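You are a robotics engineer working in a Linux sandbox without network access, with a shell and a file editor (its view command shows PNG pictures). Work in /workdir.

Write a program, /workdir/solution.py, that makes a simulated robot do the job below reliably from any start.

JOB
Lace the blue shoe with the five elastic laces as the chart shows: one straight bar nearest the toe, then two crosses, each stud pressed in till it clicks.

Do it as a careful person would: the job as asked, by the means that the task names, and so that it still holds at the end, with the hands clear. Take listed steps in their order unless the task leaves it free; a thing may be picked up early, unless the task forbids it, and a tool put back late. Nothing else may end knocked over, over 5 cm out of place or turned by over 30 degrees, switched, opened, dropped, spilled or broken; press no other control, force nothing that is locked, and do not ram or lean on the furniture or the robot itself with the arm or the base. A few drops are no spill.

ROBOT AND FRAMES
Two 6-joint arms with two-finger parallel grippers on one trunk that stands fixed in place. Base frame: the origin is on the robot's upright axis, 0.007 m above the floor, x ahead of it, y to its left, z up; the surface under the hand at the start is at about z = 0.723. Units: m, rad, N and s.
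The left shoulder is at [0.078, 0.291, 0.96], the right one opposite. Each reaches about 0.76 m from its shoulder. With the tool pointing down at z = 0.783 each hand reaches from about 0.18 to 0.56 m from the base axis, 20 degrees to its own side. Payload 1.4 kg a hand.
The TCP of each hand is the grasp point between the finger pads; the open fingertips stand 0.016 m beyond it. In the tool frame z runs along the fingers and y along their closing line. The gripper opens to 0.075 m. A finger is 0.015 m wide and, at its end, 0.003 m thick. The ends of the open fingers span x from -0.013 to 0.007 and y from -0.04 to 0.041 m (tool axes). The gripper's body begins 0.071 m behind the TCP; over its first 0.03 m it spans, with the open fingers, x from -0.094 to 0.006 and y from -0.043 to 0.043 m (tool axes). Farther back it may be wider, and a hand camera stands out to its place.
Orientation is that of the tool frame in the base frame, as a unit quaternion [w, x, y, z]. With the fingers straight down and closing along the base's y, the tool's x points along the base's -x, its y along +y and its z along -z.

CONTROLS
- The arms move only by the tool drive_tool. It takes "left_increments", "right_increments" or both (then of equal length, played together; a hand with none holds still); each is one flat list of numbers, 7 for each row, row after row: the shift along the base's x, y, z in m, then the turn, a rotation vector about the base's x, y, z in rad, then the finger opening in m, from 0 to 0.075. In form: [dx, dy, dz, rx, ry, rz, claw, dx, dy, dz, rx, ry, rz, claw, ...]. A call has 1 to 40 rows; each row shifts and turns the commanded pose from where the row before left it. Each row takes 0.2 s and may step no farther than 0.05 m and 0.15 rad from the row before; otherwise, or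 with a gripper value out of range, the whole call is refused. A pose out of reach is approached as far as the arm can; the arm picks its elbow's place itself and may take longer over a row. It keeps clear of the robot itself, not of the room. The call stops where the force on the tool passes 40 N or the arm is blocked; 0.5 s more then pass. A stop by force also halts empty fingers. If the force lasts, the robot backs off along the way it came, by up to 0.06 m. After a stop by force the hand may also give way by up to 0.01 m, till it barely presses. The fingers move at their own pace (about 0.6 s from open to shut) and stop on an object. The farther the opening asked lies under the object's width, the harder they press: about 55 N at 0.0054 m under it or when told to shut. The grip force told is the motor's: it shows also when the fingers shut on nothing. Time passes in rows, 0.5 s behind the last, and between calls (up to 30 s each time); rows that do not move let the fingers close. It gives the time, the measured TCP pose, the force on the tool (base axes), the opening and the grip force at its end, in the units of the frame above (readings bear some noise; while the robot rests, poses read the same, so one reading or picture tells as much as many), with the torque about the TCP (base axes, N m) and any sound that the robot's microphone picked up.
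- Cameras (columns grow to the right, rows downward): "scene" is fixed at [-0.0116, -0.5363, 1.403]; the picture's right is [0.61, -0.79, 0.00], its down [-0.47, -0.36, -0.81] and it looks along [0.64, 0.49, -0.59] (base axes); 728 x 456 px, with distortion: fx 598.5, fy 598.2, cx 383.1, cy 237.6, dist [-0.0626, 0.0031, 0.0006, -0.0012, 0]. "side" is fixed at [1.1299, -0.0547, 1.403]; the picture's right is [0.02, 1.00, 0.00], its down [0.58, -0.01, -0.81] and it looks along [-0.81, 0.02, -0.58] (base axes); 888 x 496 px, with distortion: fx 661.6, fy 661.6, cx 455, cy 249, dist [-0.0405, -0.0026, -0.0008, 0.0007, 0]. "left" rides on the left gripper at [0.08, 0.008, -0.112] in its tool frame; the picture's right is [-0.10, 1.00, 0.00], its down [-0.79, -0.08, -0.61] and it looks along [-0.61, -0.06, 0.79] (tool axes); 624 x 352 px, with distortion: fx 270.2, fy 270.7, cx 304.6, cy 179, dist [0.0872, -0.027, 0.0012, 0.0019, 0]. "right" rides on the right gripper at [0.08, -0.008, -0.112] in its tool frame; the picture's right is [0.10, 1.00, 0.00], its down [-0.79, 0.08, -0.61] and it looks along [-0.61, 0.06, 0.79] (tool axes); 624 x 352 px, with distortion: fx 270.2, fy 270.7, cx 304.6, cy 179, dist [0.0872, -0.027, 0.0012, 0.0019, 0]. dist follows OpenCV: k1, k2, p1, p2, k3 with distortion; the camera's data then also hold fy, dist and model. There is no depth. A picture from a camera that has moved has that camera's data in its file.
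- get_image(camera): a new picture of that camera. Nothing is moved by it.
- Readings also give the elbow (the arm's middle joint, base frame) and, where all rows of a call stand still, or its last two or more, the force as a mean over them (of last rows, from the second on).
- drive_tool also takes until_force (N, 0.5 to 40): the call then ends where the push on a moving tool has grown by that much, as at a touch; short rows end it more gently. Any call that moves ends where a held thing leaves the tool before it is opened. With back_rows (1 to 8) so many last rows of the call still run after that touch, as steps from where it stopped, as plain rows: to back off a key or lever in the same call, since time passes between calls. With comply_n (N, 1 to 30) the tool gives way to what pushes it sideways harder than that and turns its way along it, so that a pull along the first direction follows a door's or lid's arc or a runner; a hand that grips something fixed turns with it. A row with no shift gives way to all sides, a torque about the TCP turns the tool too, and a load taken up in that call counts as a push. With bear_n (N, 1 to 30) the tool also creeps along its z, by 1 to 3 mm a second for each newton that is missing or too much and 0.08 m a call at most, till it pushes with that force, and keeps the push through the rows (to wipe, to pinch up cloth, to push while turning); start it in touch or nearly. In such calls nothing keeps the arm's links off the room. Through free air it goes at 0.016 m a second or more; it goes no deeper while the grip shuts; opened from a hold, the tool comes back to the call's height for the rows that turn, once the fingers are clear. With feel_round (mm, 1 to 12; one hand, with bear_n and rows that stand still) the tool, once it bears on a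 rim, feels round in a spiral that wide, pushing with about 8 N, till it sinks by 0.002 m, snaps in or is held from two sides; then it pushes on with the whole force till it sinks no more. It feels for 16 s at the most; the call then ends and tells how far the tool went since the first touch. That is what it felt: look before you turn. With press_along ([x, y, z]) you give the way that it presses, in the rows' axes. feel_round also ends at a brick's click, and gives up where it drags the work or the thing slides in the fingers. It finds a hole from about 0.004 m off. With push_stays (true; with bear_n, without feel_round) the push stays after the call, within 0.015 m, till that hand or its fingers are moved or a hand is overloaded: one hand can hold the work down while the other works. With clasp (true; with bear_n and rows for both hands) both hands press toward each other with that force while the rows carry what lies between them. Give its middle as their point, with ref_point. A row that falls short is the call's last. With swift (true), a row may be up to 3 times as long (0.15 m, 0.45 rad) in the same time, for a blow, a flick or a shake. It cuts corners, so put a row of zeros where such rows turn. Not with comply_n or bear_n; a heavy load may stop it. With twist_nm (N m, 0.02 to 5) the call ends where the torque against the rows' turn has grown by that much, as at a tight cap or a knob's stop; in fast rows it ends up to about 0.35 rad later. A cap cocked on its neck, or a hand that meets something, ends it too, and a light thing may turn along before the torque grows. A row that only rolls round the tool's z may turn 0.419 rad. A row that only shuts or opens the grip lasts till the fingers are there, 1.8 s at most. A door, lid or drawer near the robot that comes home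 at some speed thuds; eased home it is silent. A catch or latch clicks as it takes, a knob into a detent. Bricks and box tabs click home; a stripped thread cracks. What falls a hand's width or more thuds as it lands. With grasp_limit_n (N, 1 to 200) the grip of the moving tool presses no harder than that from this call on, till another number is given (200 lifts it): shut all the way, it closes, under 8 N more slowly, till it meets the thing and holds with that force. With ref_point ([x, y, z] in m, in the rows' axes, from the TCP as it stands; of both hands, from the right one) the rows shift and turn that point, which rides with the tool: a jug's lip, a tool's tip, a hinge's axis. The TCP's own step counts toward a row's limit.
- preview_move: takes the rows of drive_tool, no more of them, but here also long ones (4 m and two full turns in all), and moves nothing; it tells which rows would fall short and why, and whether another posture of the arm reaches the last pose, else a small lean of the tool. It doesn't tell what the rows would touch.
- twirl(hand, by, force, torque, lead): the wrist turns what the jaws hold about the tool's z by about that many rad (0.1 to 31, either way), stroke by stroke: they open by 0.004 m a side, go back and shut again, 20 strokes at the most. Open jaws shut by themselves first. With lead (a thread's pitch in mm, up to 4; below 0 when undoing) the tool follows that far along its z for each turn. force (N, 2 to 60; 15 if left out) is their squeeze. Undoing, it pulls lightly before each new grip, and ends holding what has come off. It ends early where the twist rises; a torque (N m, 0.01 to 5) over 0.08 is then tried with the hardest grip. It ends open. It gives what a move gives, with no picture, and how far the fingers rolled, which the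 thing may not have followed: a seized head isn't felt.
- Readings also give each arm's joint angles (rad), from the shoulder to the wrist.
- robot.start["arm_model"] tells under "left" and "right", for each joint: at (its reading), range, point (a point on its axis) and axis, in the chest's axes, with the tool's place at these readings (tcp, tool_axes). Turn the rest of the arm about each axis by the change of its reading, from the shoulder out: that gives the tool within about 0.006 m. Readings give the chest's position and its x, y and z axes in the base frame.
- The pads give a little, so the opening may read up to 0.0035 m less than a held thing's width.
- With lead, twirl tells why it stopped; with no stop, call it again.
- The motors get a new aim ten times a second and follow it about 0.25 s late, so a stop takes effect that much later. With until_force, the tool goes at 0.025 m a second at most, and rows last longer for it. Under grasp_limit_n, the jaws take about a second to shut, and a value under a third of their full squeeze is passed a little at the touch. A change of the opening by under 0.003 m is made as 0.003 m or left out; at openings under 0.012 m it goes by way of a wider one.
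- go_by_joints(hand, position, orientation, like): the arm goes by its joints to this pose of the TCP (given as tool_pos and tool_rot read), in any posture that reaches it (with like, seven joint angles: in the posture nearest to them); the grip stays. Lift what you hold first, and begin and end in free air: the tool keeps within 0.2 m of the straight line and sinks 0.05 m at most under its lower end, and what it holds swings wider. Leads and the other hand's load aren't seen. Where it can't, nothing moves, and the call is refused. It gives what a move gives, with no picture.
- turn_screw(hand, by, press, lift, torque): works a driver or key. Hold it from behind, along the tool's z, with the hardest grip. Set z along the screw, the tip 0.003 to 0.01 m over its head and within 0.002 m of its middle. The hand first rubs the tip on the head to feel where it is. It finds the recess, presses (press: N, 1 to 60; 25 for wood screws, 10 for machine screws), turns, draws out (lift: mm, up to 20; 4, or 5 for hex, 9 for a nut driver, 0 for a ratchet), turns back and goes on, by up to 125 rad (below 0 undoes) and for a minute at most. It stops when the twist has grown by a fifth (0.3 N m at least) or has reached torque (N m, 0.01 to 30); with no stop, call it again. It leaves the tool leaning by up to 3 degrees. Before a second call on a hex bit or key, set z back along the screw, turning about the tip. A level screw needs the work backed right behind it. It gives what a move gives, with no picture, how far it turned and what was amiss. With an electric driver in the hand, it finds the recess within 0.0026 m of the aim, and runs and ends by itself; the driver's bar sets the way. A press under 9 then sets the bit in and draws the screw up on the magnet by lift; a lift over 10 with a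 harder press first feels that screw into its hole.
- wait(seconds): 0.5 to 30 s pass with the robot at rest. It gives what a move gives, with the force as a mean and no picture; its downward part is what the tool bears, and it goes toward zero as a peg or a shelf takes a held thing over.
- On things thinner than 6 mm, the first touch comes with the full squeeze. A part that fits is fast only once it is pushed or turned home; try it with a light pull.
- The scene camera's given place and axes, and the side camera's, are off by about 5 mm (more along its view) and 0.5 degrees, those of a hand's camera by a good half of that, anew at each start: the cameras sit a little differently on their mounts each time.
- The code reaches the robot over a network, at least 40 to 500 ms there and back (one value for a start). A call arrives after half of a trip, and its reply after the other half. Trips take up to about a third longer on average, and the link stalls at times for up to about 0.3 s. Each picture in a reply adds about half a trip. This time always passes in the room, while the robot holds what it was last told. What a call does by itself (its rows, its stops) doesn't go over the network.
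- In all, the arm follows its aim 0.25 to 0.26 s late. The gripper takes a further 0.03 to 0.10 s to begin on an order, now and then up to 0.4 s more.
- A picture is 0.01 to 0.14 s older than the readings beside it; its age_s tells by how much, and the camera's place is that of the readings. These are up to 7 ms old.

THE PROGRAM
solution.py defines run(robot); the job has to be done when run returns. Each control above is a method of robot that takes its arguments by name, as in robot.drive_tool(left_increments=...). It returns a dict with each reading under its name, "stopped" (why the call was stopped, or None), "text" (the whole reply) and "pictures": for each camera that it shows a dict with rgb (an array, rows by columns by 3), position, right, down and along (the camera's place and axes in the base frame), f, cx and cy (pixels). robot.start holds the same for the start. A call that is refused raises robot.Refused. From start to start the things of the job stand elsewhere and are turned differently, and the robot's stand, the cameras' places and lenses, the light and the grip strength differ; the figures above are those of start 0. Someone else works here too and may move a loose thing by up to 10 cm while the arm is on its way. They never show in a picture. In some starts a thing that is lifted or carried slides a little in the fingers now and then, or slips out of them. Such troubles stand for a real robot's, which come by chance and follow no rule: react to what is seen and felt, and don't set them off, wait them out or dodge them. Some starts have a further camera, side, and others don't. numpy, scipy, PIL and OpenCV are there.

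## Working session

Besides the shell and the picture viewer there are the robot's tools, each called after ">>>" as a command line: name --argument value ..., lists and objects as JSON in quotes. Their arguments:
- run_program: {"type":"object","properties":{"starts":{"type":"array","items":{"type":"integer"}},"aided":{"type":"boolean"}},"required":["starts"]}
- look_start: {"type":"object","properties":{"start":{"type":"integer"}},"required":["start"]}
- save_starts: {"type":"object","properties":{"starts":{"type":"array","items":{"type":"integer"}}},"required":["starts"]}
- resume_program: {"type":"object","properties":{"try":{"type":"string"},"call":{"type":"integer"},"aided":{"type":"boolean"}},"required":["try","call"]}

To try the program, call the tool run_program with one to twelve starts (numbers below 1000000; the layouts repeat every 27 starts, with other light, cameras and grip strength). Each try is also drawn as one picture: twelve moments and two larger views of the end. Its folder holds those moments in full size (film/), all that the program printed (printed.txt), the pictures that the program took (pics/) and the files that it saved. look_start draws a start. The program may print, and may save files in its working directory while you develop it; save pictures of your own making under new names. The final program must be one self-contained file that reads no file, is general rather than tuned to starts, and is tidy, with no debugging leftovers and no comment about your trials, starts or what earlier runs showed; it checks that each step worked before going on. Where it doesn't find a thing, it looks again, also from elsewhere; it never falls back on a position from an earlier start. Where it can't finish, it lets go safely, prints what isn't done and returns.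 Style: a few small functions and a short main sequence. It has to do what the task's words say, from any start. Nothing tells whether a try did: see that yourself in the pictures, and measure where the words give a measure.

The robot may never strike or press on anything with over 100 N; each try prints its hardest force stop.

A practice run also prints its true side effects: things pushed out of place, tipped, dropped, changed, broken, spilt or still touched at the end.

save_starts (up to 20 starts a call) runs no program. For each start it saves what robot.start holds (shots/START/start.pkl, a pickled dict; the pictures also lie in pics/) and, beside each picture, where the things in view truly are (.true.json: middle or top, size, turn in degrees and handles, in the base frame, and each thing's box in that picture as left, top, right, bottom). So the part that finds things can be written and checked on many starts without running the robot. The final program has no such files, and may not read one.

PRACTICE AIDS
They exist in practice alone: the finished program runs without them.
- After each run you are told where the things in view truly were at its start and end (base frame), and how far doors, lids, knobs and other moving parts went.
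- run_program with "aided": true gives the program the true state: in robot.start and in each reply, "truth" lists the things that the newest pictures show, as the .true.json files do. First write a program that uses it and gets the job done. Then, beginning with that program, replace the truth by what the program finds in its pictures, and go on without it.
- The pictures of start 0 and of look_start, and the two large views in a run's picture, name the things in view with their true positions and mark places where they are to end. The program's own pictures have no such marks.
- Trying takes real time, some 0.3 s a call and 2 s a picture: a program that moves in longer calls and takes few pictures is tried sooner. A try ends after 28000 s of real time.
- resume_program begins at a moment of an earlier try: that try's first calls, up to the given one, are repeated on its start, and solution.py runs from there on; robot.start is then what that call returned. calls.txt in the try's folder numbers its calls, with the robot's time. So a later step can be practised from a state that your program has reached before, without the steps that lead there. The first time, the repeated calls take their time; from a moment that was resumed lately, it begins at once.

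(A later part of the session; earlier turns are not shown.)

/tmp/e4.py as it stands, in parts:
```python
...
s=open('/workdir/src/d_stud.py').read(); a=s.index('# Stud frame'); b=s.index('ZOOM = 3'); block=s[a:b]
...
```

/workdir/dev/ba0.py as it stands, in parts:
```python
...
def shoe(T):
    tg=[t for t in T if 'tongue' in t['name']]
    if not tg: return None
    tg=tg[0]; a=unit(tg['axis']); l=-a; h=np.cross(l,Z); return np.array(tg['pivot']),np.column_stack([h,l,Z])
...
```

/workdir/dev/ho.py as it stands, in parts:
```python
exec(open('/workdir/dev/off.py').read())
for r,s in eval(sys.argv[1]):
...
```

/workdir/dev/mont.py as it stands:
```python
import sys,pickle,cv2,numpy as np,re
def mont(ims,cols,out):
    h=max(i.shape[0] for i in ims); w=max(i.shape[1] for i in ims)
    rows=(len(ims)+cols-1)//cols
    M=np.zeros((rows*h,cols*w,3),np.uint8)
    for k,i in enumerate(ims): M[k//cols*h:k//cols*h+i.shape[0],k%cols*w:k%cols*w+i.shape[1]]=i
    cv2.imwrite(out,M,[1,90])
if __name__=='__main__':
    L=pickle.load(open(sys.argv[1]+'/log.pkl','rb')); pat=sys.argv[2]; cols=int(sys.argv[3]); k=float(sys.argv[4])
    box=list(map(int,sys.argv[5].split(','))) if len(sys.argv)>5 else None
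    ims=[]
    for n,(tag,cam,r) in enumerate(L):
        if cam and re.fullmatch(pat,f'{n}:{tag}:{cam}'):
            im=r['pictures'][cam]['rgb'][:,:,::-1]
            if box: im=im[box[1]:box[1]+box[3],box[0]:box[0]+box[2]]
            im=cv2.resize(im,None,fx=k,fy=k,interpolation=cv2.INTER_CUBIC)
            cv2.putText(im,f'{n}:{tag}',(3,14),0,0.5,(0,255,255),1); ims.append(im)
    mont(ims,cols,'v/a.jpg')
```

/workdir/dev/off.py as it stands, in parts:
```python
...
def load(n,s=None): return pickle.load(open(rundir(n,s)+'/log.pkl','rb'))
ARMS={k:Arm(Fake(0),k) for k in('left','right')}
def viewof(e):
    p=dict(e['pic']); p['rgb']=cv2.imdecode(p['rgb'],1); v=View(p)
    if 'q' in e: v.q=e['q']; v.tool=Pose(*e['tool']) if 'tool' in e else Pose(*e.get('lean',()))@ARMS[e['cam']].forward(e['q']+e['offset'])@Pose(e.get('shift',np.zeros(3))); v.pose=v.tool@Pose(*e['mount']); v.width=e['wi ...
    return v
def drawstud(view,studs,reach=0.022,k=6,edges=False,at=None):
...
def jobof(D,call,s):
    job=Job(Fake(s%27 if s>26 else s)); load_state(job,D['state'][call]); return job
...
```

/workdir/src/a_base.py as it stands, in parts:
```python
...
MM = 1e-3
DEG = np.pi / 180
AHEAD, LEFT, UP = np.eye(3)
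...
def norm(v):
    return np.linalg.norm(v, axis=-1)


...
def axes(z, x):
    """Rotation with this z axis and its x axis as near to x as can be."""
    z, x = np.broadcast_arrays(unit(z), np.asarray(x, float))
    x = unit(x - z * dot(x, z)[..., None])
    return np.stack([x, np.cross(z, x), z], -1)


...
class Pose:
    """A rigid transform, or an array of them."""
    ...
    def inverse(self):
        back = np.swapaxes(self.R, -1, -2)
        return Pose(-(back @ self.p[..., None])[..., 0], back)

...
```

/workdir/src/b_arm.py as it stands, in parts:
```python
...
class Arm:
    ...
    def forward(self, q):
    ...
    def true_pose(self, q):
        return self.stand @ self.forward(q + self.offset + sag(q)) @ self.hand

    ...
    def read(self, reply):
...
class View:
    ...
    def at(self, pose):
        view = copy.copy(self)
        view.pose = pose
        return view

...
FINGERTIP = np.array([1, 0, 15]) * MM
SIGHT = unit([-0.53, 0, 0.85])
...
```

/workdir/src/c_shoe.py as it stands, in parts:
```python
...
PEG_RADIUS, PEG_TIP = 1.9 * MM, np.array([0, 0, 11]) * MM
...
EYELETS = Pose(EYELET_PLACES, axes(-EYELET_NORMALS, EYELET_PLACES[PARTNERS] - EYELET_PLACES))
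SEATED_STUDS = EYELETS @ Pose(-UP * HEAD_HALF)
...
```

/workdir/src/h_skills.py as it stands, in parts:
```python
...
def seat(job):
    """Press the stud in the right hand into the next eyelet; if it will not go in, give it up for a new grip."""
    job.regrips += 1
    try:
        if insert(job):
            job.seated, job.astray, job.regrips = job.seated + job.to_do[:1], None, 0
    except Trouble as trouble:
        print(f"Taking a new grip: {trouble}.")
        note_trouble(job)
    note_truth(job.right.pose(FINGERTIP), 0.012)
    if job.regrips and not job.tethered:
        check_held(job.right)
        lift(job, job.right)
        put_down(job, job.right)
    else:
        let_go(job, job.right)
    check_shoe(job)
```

View /workdir/v/a.jpg

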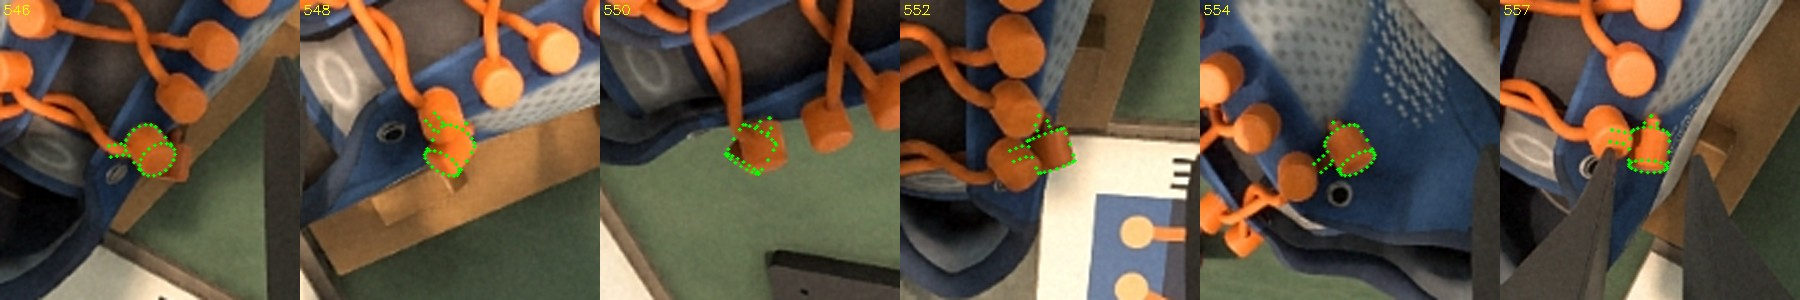

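```bash
cd /workdir && cat > dev/crops.py <<'E'
# crops.py run:start lo hi [reach] [cols] -> v/a.jpg
exec(open('/workdir/dev/off.py').read())
a=sys.argv[1].split(':'); D=load(a[0],a[1] if len(a)>1 else None); ims=[]
reach=float(sys.argv[4]) if len(sys.argv)>4 else 0.04
for e in D['log']:
    if int(sys.argv[2])<=e['call']<=int(sys.argv[3]) and 'q' in e:
        v=viewof(e)
        if e.get('draw') and 'check_shoe' not in e['tag']:
            p,R,sp,sR=e['draw'][0]; im=drawstud(v.at(Pose(p,R)),[Pose(sp,sR)],reach)
        else: im=drawstud(v,[],reach*1.5,at=v.tool(FINGERTIP+0.04*SIGHT))
        cv2.putText(im,f"{e['call']} {e['tag'][:24]}",(3,14),0,0.45,(0,255,255),1); ims.append(cv2.resize(im,(260,260),interpolation=cv2.INTER_AREA))
mont(ims,int(sys.argv[5]) if len(sys.argv)>5 else min(7,len(ims)),'v/a.jpg'); print(len(ims))
E
python dev/crops.py 41:40 446 467; python - <<'E'
exec(open('/workdir/dev/off.py').read())
D=load(41,40); job=jobof(D,465,40); arm=job.right
for m in D['mov']:
    if m['call'] in (463,465):
        tool=arm.true_pose(m['q']); print(m['call'],'tool z',tool.z@job.shoe.R,'x',tool.x@job.shoe.R,'tip',job.shoe.inverse()(tool(FINGERTIP))*1e3, 'stud2 in tool',tool.inverse()(job.shoe(SEATED_STUDS.p[2]))*1e3)
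for e in D['log']:
    if e['call'] in(451,464,467): print(e['call'],[(t['centre'],t['tilt']) for t in e['truth'] if 'stud' in t['name'] and t['centre'][1]<-0.2],[t['pivot'] for t in e['truth'] if 'pivot' in t])
E
```

```text
7
463 tool z [ 0.86  0.26 -0.44] x [-0.51  0.51 -0.69] tip [ 47.98 -28.71  35.49] stud2 in tool [11.    3.24  7.94]
465 tool z [ 0.84  0.27 -0.46] x [-0.53  0.51 -0.67] tip [ 46.16 -29.62  37.71] stud2 in tool [12.17  2.67 10.96]
451 [([0.465, -0.38, 0.83], 27), ([0.476, -0.336, 0.829], 27), ([0.48, -0.383, 0.838], 32), ([0.506, -0.342, 0.846], 37), ([0.495, -0.387, 0.846], 36), ([0.491, -0.339, 0.837], 33), ([0.506, -0.397, 0.849], 100), ([0.538, -0.349, 0.856], 52)] [[0.464, -0.356, 0.814]]
464 [([0.465, -0.38, 0.83], 27), ([0.476, -0.336, 0.829], 27), ([0.48, -0.383, 0.838], 31), ([0.506, -0.342, 0.846], 37), ([0.495, -0.387, 0.846], 41), ([0.491, -0.339, 0.837], 33), ([0.506, -0.395, 0.852], 104), ([0.538, -0.348, 0.856], 53)] [[0.464, -0.356, 0.814]]
467 [([0.454, -0.411, 0.848], 27), ([0.463, -0.366, 0.847], 27), ([0.469, -0.414, 0.856], 31), ([0.493, -0.372, 0.864], 37), ([0.499, -0.397, 0.889], 74), ([0.478, -0.369, 0.855], 33), ([0.502, -0.402, 0.876], 13), ([0.526, -0.377, 0.873], 54)] [[0.452, -0.387, 0.832]]
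```

View /workdir/v/a.jpg

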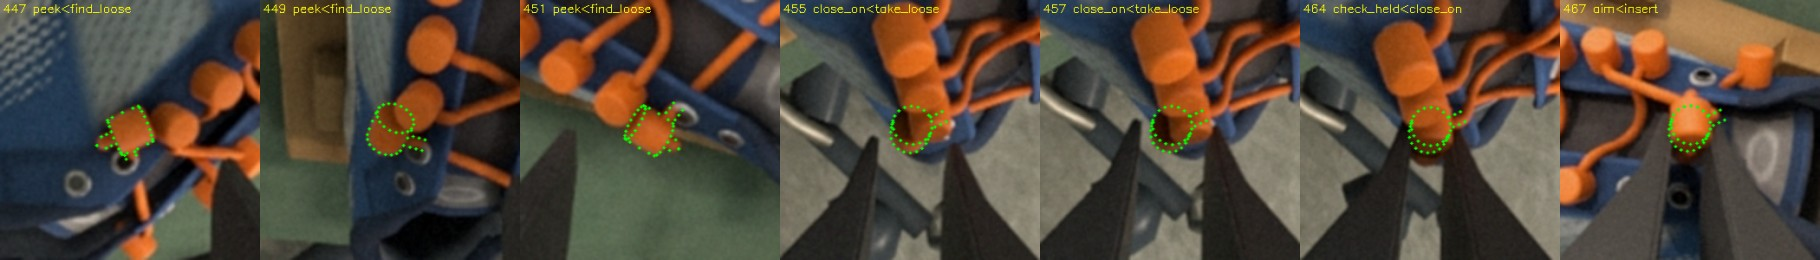

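```bash
cd /workdir && cat dev/loose.py | head -30; python - <<'E'
exec(open('/workdir/dev/off.py').read())
def nums(l): return [float(x) for x in re.findall(r'-?\d+\.?\d*(?:e[-+]\d+)?',l)]
mv=[];st=[]
for d in sorted(glob.glob('runs/03[47]_*')+glob.glob('runs/041_*')):
    D=pickle.load(open(d+'/log.pkl','rb')); M={m['call']:m for m in D['mov']}; A=ARMS['right']
    for i,e in enumerate(D['log']):
        if e['tag'].startswith('check_held<close_on') and 'take_loose' in D['log'][i-1]['tag'] and e['cam']=='right' and e['call']+1 in M:
            mv.append(round(norm(A.forward(M[e['call']+1]['q']).p-A.forward(e['q']).p)*1e3,1))
    last=None
    for l in open(d+'/out.txt'):
        if l.startswith('aim'): last=int(l.split()[1])
        if 'snap' in l: last=None
        if l.startswith('loose') and last is not None:
            n=nums(l); s=EYELETS[last].inverse()@Pose(np.array(n[:3])*MM,axes(n[3:6],n[6:9]))
            if norm(s.p)<0.03: st.append((*(s(PEG_TIP-2*MM*UP)*1e3).round(1),round(np.arccos(s.z[2])/DEG)))
print(np.sort(mv)); print(np.array(st).T)
E
```

```text
exec(open('/workdir/dev/off.py').read())
def cases(runs):
  for r in runs:
    for d in sorted(glob.glob(f'/workdir/runs/{r:03d}_*')):
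        s=int(d.split('start')[-1]); D=load(r,s); ks=sorted(D['state'])
        for a,b in zip(ks,ks[1:]+[1e9]):
            ev=[e for e in D['log'] if a<e['call']<=b and 'find_loose' in e['tag']]
            if not ev: continue
            job=Job(Fake(0)); st={k:v for k,v in D['state'][a].items() if k in vars(job)}; load_state(job,st)
            if not job.seated: continue
            T={tuple(t['centre']) for e in ev for t in e['truth'] or [] if 'stud' in t['name']}
            T=np.array([t for t in T if norm(np.array(t)-job.shoe(INSTEP))<0.1]); true=None
            if len(T):
                S=(job.shoe@SEATED_STUDS[job.seated])(3*MM*UP)
                offs=T-S[0]; offs=offs[norm(offs)<0.03]
                off=min(offs,key=lambda o:norm(T[:,None]-o-S).min(0).mean()+0.1*norm(o))
                dd=norm(T[:,None]-off-S).min(1); true=T[dd.argmax()]-off if dd.max()>0.006 else None
            yield f'{r}:{s}:{a}',job,[viewof(e) for e in ev],true
[ 1.6  3.   3.1  3.5  3.6  4.   4.9  5.3  5.3  5.4  5.7  5.7  6.   6.4  6.5  6.7  6.8  7.2  7.5  7.8  7.9  8.   8.   8.1  8.1  8.1  8.1  8.2  8.2  8.2  8.3  8.5  8.7  8.8  8.8  8.9  9.   9.1  9.2  9.2  9.3  9.3  9.3
  9.4  9.4  9.4  9.6  9.6  9.7  9.8  9.8  9.8  9.8  9.9  9.9  9.9 10.2 10.4 10.5 10.6 10.7 11.  11.1 11.1 11.9 13. ]
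[[  2.2   1.5  -0.4  -0.4   1.3   0.2  -0.7  -2.9   0.7 -12.1  -2.8  -0.3   1.   -1.1   0.7  -1.1  -0.7  -0.2  -0. ]
 [ -0.5   0.5  -0.    3.3  -0.7  -0.8  -0.3  -4.2  -0.3   7.7   2.1   0.4  -0.7   0.7   0.5   1.    0.5   0.    0.6]
 [ -2.6  -3.   -1.4  -3.3  -1.6  -0.9  -0.7  -1.6  -3.6   3.8  -1.4  -1.3  -4.   -2.1  -2.4  -0.8  -0.4  -1.8  -1.7]
 [ 24.   36.   26.   43.   19.   19.   14.    8.   26.   40.   34.   23.   66.   36.   25.   24.   24.   26.   49. ]]
```

```bash
cd /workdir && cp -r src bak/src_041 && wc -l src/* && cat src/a_base.py src/b_arm.py
```

```text
  130 src/a_base.py
  337 src/b_arm.py
  124 src/c_shoe.py
  128 src/d_stud.py
   78 src/e_find.py
  207 src/f_plan.py
  168 src/g_survey.py
  253 src/h_skills.py
   67 src/i_main.py
 1492 total
"""Lace the blue shoe with five elastic laces: a bar at the toe, then two crosses.

One hand lifts a lace out of the holder, the right hand takes the stud that dangles
and presses it into its eyelet, then picks the other stud off the shoe and presses
that in too. Every step is aimed and checked with the hand cameras.
"""
import copy
from contextlib import suppress

import cv2
import numpy as np
from scipy.ndimage import map_coordinates
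from scipy.optimize import least_squares
from scipy.spatial import cKDTree
from scipy.spatial.transform import Rotation

MM = 1e-3
DEG = np.pi / 180
AHEAD, LEFT, UP = np.eye(3)


class Trouble(Exception):
    """A step did not work out."""


# ---------------------------------------------------------------- geometry

def norm(v):
    return np.linalg.norm(v, axis=-1)


def dot(a, b):
    return (a * b).sum(-1)


def unit(v):
    v = np.asarray(v, float)
    return v / np.maximum(norm(v), 1e-12)[..., None]


def turn(rotvec):
    rotvec = np.asarray(rotvec, float)
    return Rotation.from_rotvec(rotvec.reshape(-1, 3)).as_matrix().reshape(rotvec.shape + (3,))


def rotvec(R):
    return Rotation.from_matrix(R.reshape(-1, 3, 3)).as_rotvec().reshape(R.shape[:-1])


def axes(z, x):
    """Rotation with this z axis and its x axis as near to x as can be."""
    z, x = np.broadcast_arrays(unit(z), np.asarray(x, float))
    x = unit(x - z * dot(x, z)[..., None])
    return np.stack([x, np.cross(z, x), z], -1)


def grid(*ranges):
    return np.stack(np.meshgrid(*ranges, indexing="ij"), -1).reshape(-1, len(ranges))


def circle(radius, count):
    angle = np.arange(count) * 2 * np.pi / count
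    return radius * np.stack([np.cos(angle), np.sin(angle), 0 * angle], -1)


def sphere(count):
    z, angle = np.linspace(-1, 1, count + 2)[1:-1], 2.39996 * np.arange(count)
    return np.c_[np.sqrt(1 - z * z) * np.cos(angle), np.sqrt(1 - z * z) * np.sin(angle), z]


class Pose:
    """A rigid transform, or an array of them."""

    def __init__(self, p=(0, 0, 0), R=np.eye(3)):
        p = np.asarray(p, float)
        shape = np.broadcast_shapes(p.shape[:-1], R.shape[:-2])
        self.p = np.array(np.broadcast_to(p, shape + (3,)))
        self.R = np.array(np.broadcast_to(R, shape + (3, 3)))
        self.x, self.y, self.z = np.moveaxis(self.R, -1, 0)

    def __matmul__(self, other):
        return Pose(self.p + (self.R @ other.p[..., None])[..., 0], self.R @ other.R)

    def __call__(self, points):
        return points @ np.swapaxes(self.R, -1, -2) + (self.p[..., None, :] if np.ndim(points) > 1 else self.p)

    def __getitem__(self, index):
        return Pose(self.p[index], self.R[index])

    def __add__(self, shift):
        return Pose(self.p + shift, self.R)

    def inverse(self):
        back = np.swapaxes(self.R, -1, -2)
        return Pose(-(back @ self.p[..., None])[..., 0], back)

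    def nudged(self, change):
        return Pose(self.p + change[..., :3], turn(change[..., 3:]) @ self.R)


def meeting(points, ways):
    """The place nearest to lines through these points along these unit ways."""
    across = np.eye(3) - ways[:, :, None] * ways[:, None]
    return np.linalg.solve(across.sum(0), (across @ points[..., None]).sum(0))[:, 0]


def slid(thing, change):
    """A level thing shifted and turned by (x, y, z, yaw)."""
    return Pose(thing.p + change[..., :3], turn(UP * change[..., 3:]) @ thing.R)


def fit(residuals, spread, guess=None, rounds=25):
    """Robust least squares for parameters expected within `spread` of zero."""
    spread = np.asarray(spread, float)
    start = np.zeros(len(spread)) if guess is None else guess / spread
    found = least_squares(lambda x: np.r_[np.ravel(residuals(x * spread)), x], start,
                          loss="soft_l1", max_nfev=rounds, ftol=1e-5)
    return found.x * spread


def anneal(score, tries, spread, rounds=15, keep=60):
    """The parameters with the best score, and that score, bred from `tries` by ever smaller random steps."""
    dice = np.random.default_rng(0)
    for size in np.geomspace(1, 0.03, rounds):
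        scores = np.concatenate([score(part) for part in np.array_split(tries, len(tries) // 4000 + 1)])
        best = tries[np.argsort(-scores)[:keep]]
        tries = np.vstack([best, *(best + size * dice.normal(0, spread, (12, *best.shape)))])
    return best[0], scores.max()


# ---------------------------------------------------------------- arms

SHOULDER_OUT, UPPER_ARM, FOREARM, FOREARM_BEND, WRIST = 0.02, 0.264, 0.25224, 0.2402, 0.074
TCP_FROM_WRIST = np.array([0.044, 0, 0.1663])
JOINTS = [0, 1, 3, 4, 5, 6]
STIFFNESS = np.array([80, 80, 80, 12, 12, 11])
FRICTION_LAG = np.array([[7, 22, 14, 12, 19, 14], [-7, -29, -18, -14, -16, -14]]) * 1e-3
GEAR_PLAY = np.array([3.1, 1.5, 0.6, 1, 1.8, 1.2]) * 1e-3


def sag(q):
    """How far the arm's weight bends each joint beyond its reading."""
    _, lift, elbow, wrist, swing, _ = np.moveaxis(q, -1, 0)
    pitch = lift + elbow + wrist
    fore = 5.2 * np.sin(lift + elbow - FOREARM_BEND) + 1.7 * np.sin(pitch)
    return 1e-3 * np.stack([0 * lift, 9 * np.sin(lift) + fore, fore, 10 * np.sin(pitch),
                            -6.5 * np.cos(pitch) * np.cos(swing), 0 * lift], -1)


class Arm:
    """Kinematics and motion of one arm. Joint friction is met by commanding each joint a little ahead."""

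    def __init__(self, robot, side):
        self.robot, self.side = robot, side
        self.sign = 1 if side == "right" else -1
        self.base = np.array([0.06, -0.3 * self.sign, 0.96])
        self.low, self.high = np.array(robot.start["arm_model"][side]["range"])[JOINTS].T
        self.set_errors(np.zeros(14))
        self.lag = FRICTION_LAG.copy()
        self.mount = self.held = None
        self.claw, self.clicked = 0.075, False
        self.command = np.array(robot.start[side + "_joint angles"])[JOINTS]
        self.read(robot.start)

    def forward(self, q):
        q = np.moveaxis(q, -1, 0)[..., None]
        out = AHEAD * np.cos(q[0]) + LEFT * np.sin(self.sign * q[0])

        def link(angle):
            return out * np.sin(angle) + UP * np.cos(angle)

        pitch = q[1] + q[2] + q[3]
        wrist = (self.base + SHOULDER_OUT * out + UPPER_ARM * link(q[1])
                 + FOREARM * link(q[1] + q[2] - FOREARM_BEND) + WRIST * link(pitch))
        z = link(pitch) * np.sin(q[4]) + self.sign * np.cross(UP, out) * np.cos(q[4])
        x = link(pitch + np.pi / 2)
        R = axes(z, x * np.cos(q[5]) + self.sign * np.cross(z, x) * np.sin(q[5]))
        return Pose(wrist + R @ TCP_FROM_WRIST, R)

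    def solve(self, pose):
        """Joint readings for a true pose, and the angle to spare before a limit (below 0: out of reach)."""
        pose = self.stand.inverse() @ pose @ self.hand.inverse()
        wrist = pose.p - pose.R @ TCP_FROM_WRIST - self.base
        out = unit(wrist * [1, 1, 0])
        pitch = np.arctan2(dot(pose.z, out), pose.z[..., 2]) % (2 * np.pi)
        x = out * np.cos(pitch)[..., None] - UP * np.sin(pitch)[..., None]
        roll = self.sign * np.arctan2(dot(np.cross(x, pose.x), pose.z), dot(x, pose.x))
        swing = np.arccos(np.clip(self.sign * dot(pose.z, np.cross(UP, out)), -1, 1))
        far = dot(wrist, out) - SHOULDER_OUT - WRIST * np.sin(pitch)
        high = wrist[..., 2] - WRIST * np.cos(pitch)
        stretch = (far ** 2 + high ** 2 - UPPER_ARM ** 2 - FOREARM ** 2) / (2 * UPPER_ARM * FOREARM)
        bend = np.arccos(np.clip(stretch, -1, 0.955))
        lift = np.arctan2(far, high) - np.arctan2(FOREARM * np.sin(bend), UPPER_ARM + FOREARM * np.cos(bend))
        elbow = bend + FOREARM_BEND
        q = np.stack([self.sign * np.arctan2(out[..., 1], out[..., 0]), lift, elbow,
                      pitch - lift - elbow, swing, roll], -1)
        q -= self.offset + sag(q - self.offset)
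        spare = np.minimum(q - self.low, self.high - q).min(-1)
        return q, np.minimum.reduce([spare, 3 * (0.957 - stretch), np.sin(swing) - 0.35])

    def jacobian(self, q):
        here, moved = self.forward(q), self.forward(q + 1e-5 * np.eye(6))
        return np.c_[moved.p - here.p, rotvec(moved.R @ here.R.T)].T / 1e-5

    def true_pose(self, q):
        return self.stand @ self.forward(q + self.offset + sag(q)) @ self.hand

    def set_errors(self, errors):
        """Take on the joints' offsets (6), the hand's own (6) and the lean of the arm's base (2)."""
        self.offset = errors[:6]
        self.hand = Pose(MM * np.array([-0.8, 0, -0.7])).nudged(errors[6:12])
        self.stand = Pose(R=turn([errors[12], errors[13] - 0.017, 0]))
        middle = np.array([0, 0.5, 1.7, 1.1, np.pi / 2, 0])
        self.stand += self.forward(middle).p - self.true_pose(middle).p

    @property
    def pose(self):
        return self.true_pose(self.q)

    @property
    def holding(self):
        return self.held is not None and 7.5 * MM < self.width < 12 * MM

    def read(self, reply):
        q = np.array(reply[self.side + "_joint angles"])[JOINTS]
        J = self.jacobian(q)[:3]
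        rest = reply[self.side + "_tool_pos"] - self.forward(q).p
        q += J.T @ np.linalg.solve(J @ J.T + 0.03 * np.eye(3), rest)
        self.q = q - np.clip(3 * (self.command - q), -GEAR_PLAY, GEAR_PLAY)
        self.width = reply[self.side + "_grip_width"]
        self.clicked |= "snap" in reply["text"] or "click" in reply["text"]
        self.reply = reply

    def increments(self, path):
        poses = self.forward(np.array(path))
        return np.c_[np.diff(poses.p, axis=0), rotvec(poses.R[1:] @ poses.inverse().R[:-1])]

    def drive(self, commands, claws=()):
        """Send joint commands, one a row, as the tool increments that they amount to."""
        path = [self.command]
        for q in np.clip(commands, self.low + 0.02, self.high - 0.02):
            eighths = self.increments(np.linspace(path[-1], q, 9))
            parts = int(8 * (norm(eighths.reshape(8, 2, 3)) / (0.045, 0.135)).max()) + 1
            path += list(np.linspace(path[-1], q, parts + 1)[1:])
        rows = np.c_[self.increments(path), np.full(len(path) - 1, self.claw)]
        rows[:len(claws), 6] = claws
        for first in range(0, len(rows), 40):
            reply = self.robot.drive_tool(**{self.side + "_increments": rows[first:first + 40].ravel().tolist()})
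            self.command = path[min(first + 40, len(rows))]
            self.read(reply)
            note_move(self)
            if reply["stopped"] or "out of reach" in reply["text"]:
                self.command = self.q
                self.anchor()
                raise Trouble(f"the {self.side} arm was stopped")

    def anchor(self):
        """Make the commanded pose known again, as the robot may have changed it."""
        q, here = self.q, self.forward(self.q)
        with suppress(self.robot.Refused):
            reply = self.robot.go_by_joints(
                hand=self.side, position=here.p.tolist(), like=np.insert(q, 2, 0).tolist(),
                orientation=np.roll(Rotation.from_matrix(here.R).as_quat(), 1).tolist())
            self.command = q
            self.read(reply)

    def resting(self):
        """The command that holds the joints where they are, well short of making them slip."""
        return self.q + np.clip(self.command - self.q, *(0.5 * self.lag[::-1]))

    def follow(self, path, free=True):
        """Move through joint readings; in free air, learn how far each joint trails its command."""
        last, way, commands = self.q, np.zeros(6), [self.resting()]
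        for q in path:
            moving = abs(q - last) > 0.001
            way, last = np.where(moving, np.sign(q - last), way), np.where(moving, q, last)
            commands.append(np.where(moving, q + np.where(way > 0, *self.lag), commands[-1]))
        before, (*commands, end) = self.q, commands
        easing = [end + (commands[-1] - end) * left for left in (0.4, 0.18, 0.07, 0, 0)]
        self.drive(commands[1:] + easing)
        trail = self.command - self.q
        for k, sense in enumerate((1, -1)):
            known = (way == sense) & ((sense * (self.q - before) > 0.002) | (sense * (trail - self.lag[k]) > 0))
            ratio = np.clip(trail / FRICTION_LAG[k], 0.2, 2.0)
            self.lag[k] += 0.4 * free * known * (ratio * FRICTION_LAG[k] - self.lag[k])

    def move(self, goal, step, free=True):
        """Go to a pose with the fingertips in a straight line, easing in."""
        here = self.pose
        shift, spin = goal(FINGERTIP) - here(FINGERTIP), rotvec(goal.R @ here.R.T)
        count = int(1.25 * max(norm(shift) / step, norm(spin) / 0.125)) + 1
        t = np.interp(np.arange(1, count + 1) / count, [0, 0.6, 0.8, 1], [0, 0.74, 0.93, 1])[:, None]
        path, spare = self.solve(pointing(here(FINGERTIP) + shift * t, turn(spin * t) @ here.R))
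        if spare[-1] < 0:
            raise Trouble(f"the {self.side} hand cannot reach there")
        self.follow(path, free)

    def settle(self, goal, within):
        """Creep to a pose till the readings agree with it."""
        lag = self.lag.copy()
        for allowed in np.geomspace(within, 3 * MM, 8):
            self.move(goal, 0.008)
            note("settle", (goal.inverse() @ self.pose).p / MM, (self.q - self.solve(goal)[0]) * 1e3)
            if norm(self.pose.p - goal.p) < allowed:
                return
        self.lag = lag
        raise Trouble(f"something is in the way of the {self.side} hand")

    def grip(self):
        """Bring the fingers up to a stud little by little, then shut them."""
        claws, self.claw = np.linspace(self.claw, 2 * HEAD_RADIUS, 3), 0
        self.drive([self.resting()] * 6, claws)

    def release(self, opening):
        """Open the fingers, which may make the robot shift the commanded pose."""
        self.claw, self.held = opening, None
        self.read(self.robot.drive_tool(**{self.side + "_increments": [0] * 6 + [opening]}))
        note_move(self)
        self.anchor()

    def look(self):
        view = View(self.robot.get_image(camera=self.side)["pictures"][self.side])
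        if self.mount is None:
            self.mount = self.forward(self.q).inverse() @ view.pose
        view.pose, view.q, view.tool, view.width = self.pose @ self.mount, self.q, self.pose, self.width
        note_view(self, view)
        return view


# ---------------------------------------------------------------- pictures

class View:
    """A picture with its camera's pose and lens."""

    def __init__(self, picture):
        self.rgb = np.asarray(picture["rgb"], np.float32)
        self.pose = Pose(picture["position"], axes(picture["along"], picture["right"]))
        self.focal = np.array([picture["f"], picture.get("fy", picture["f"])])
        self.centre = np.array([picture["cx"], picture["cy"]])
        self.dist = np.array(picture.get("dist", np.zeros(5)), float)

    def at(self, pose):
        view = copy.copy(self)
        view.pose = pose
        return view

    def project(self, points):
        local = (points - self.pose.p) @ self.pose.R
        x, y = np.moveaxis(local[..., :2] / np.maximum(local[..., 2:], 1e-3), -1, 0)
        k1, k2, p1, p2, k3 = self.dist
        r = np.minimum(x * x + y * y, 3)
        gain = 1 + r * (k1 + r * (k2 + r * k3))
        return self.centre + self.focal * np.stack([x * gain + 2 * p1 * x * y + p2 * (r + 2 * x * x),
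                                                    y * gain + 2 * p2 * x * y + p1 * (r + 2 * y * y)], -1)

    def rays(self, pixels):
        flat = ((np.asarray(pixels, float) - self.centre) / self.focal).reshape(-1, 1, 2)
        flat = cv2.undistortPoints(flat, np.eye(3), self.dist)[:, 0]
        return unit(np.c_[flat, np.ones(len(flat))] @ self.pose.R.T)

    def pixel_size(self, points):
        return (points - self.pose.p) @ self.pose.z / self.focal[0]


def realign(view, thing, marks, found, spread):
    """A level thing slid so that its marks come to the pixels where they were found."""
    pixels = np.reshape(list(found.values()), (-1, 2))
    return slid(thing, fit(lambda x: view.project(slid(thing, x)(marks[list(found)])) - pixels, spread))


def sample(image, pixels, order=1):
    return map_coordinates(image, [pixels[..., 1], pixels[..., 0]], order=order)


def blur(image, sigma):
    return cv2.GaussianBlur(np.asarray(image, np.float32), (0, 0), sigma)


def edges(image, pixels, normals, span):
    """Where the image rises most steeply along each normal, and how steeply (0 where there is no edge)."""
    steps = np.arange(-span, span + 0.01, 0.05)
    slope = np.gradient(sample(image, pixels[:, None] + steps[:, None] * normals[:, None], 3), 0.05, axis=1)
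    best = slope.argmax(1)
    return pixels + steps[best, None] * normals, slope.max(1) * (abs(steps[best]) < span - 0.12)


# ---------------------------------------------------------------- the hand

# Straight edges of a finger's outline: x, distance from its pad, z (tool frame).
FINGER_EDGES = MM * np.array([[(-36, 1.24, -20), (-8.39, -0.26, 11)], [(-2.5, 0.14, 16), (6.5, 0.11, 16)],
                              [(6.5, 0.11, 16), (6.5, 2.2, 16)], [(6.89, 3.05, 14), (6.87, 6.29, -4)],
                              [(7.15, 8.4, -14), (7.1, 14.33, -28)]])
FINGER_SAMPLES = (24, 8, 3, 16, 12)
FINGERTIP = np.array([1, 0, 15]) * MM
SIGHT = unit([-0.53, 0, 0.85])


def pointing(place, R):
    """The tool pose that has the fingertips at this place."""
    return Pose(place - R @ FINGERTIP, R)


def finger_outline(view, width, side):
    """Pixels on the outline of one finger, with their outward normals; the view is in the tool frame."""
    def pixels(slide):
        points = np.vstack([a + (b - a) * (np.arange(1, n + 1)[:, None] / (n + 1) + slide)
                            for (a, b), n in zip(FINGER_EDGES, FINGER_SAMPLES)])
        return view.project((points + LEFT * width / 2) * [1, side, 1])

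    along = pixels(0.01) - pixels(0)
    return pixels(0), unit(along[:, ::-1] * [side, -side])


def calibrate_camera(arm, view):
    """Find where the hand's camera truly sits, from the outline of the open fingers."""
    image = blur(np.log(view.rgb[..., 1] + 10), 0.7)

    def outlines(change):
        return [finger_outline(view.at(arm.mount.nudged(change)), arm.width, side) for side in (-1, 1)]

    def pixels(change):
        return np.vstack([p for p, _ in outlines(change)])

    shifts, rough = grid(range(-18, 19), range(-18, 19))[:, None], []
    for p, n in outlines(np.zeros(6)):
        contrast = sample(image, p + shifts + 1.5 * n) - sample(image, p + shifts - 1.5 * n)
        rough.append(p + shifts[np.minimum(contrast, 0.5).mean(1).argmax()])
    spread = [5 * MM] * 3 + [0.003] * 3
    change = fit(lambda c: (pixels(c) - np.vstack(rough)) / 3, spread)
    for span in (3, 1.5):
        normals = np.vstack([n for _, n in outlines(change)])
        seen, slope = edges(np.exp(image), pixels(change), normals, span)
        change = fit(lambda c: dot(pixels(c) - seen, normals)[slope > 3] / 0.3, spread, change)
    agree = np.mean((abs(dot(pixels(change) - seen, normals)) < 0.5) & (slope > 3))
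    note("camera", arm.side, change * 1e3, agree)
    if agree > 0.8:
        arm.mount = arm.mount.nudged(change)
    return agree > 0.8


def finger_back(z):
    return np.interp(z, [-0.07, -0.055, -0.02, 0.016], [-0.095, -0.085, -0.036, -0.004])


def finger_thickness(z):
    return np.interp(z, [-0.07, -0.012, 0.016], [0.03, 0.0077, 0.0027])


def hand_points(opening):
    """Points on the fingers, the gripper's body, its camera and the wrist (tool frame)."""
    points = []
    for z in np.array([16, 12, 7, 1, -7, -17, -30, -45, -58]) * MM:
        for x in np.linspace(finger_back(z), 0.007, 5):
            points += [(x, side * (opening / 2 + t), z) for side in (-1, 1) for t in (0, finger_thickness(z))]
    return np.vstack([points, grid([-0.094, -0.044, 0.006], [-0.048, 0, 0.048], [-0.071, -0.1]),
                      grid([0.07, 0.11], [-0.024, 0.024], [-0.098, -0.138]),
                      grid([-0.1, -0.005], [-0.04, 0.04], [-0.15, -0.2])])


def finger_distance(points, opening):
    """Distance of points (tool frame) from the nearer finger."""
    x, y, z = np.moveaxis(points, -1, 0)
    inward = abs(y) - opening / 2
    return np.maximum.reduce([x - 0.007, 0.75 * (finger_back(z) - x), z - 0.016,
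                              -inward, inward - finger_thickness(z)])
```

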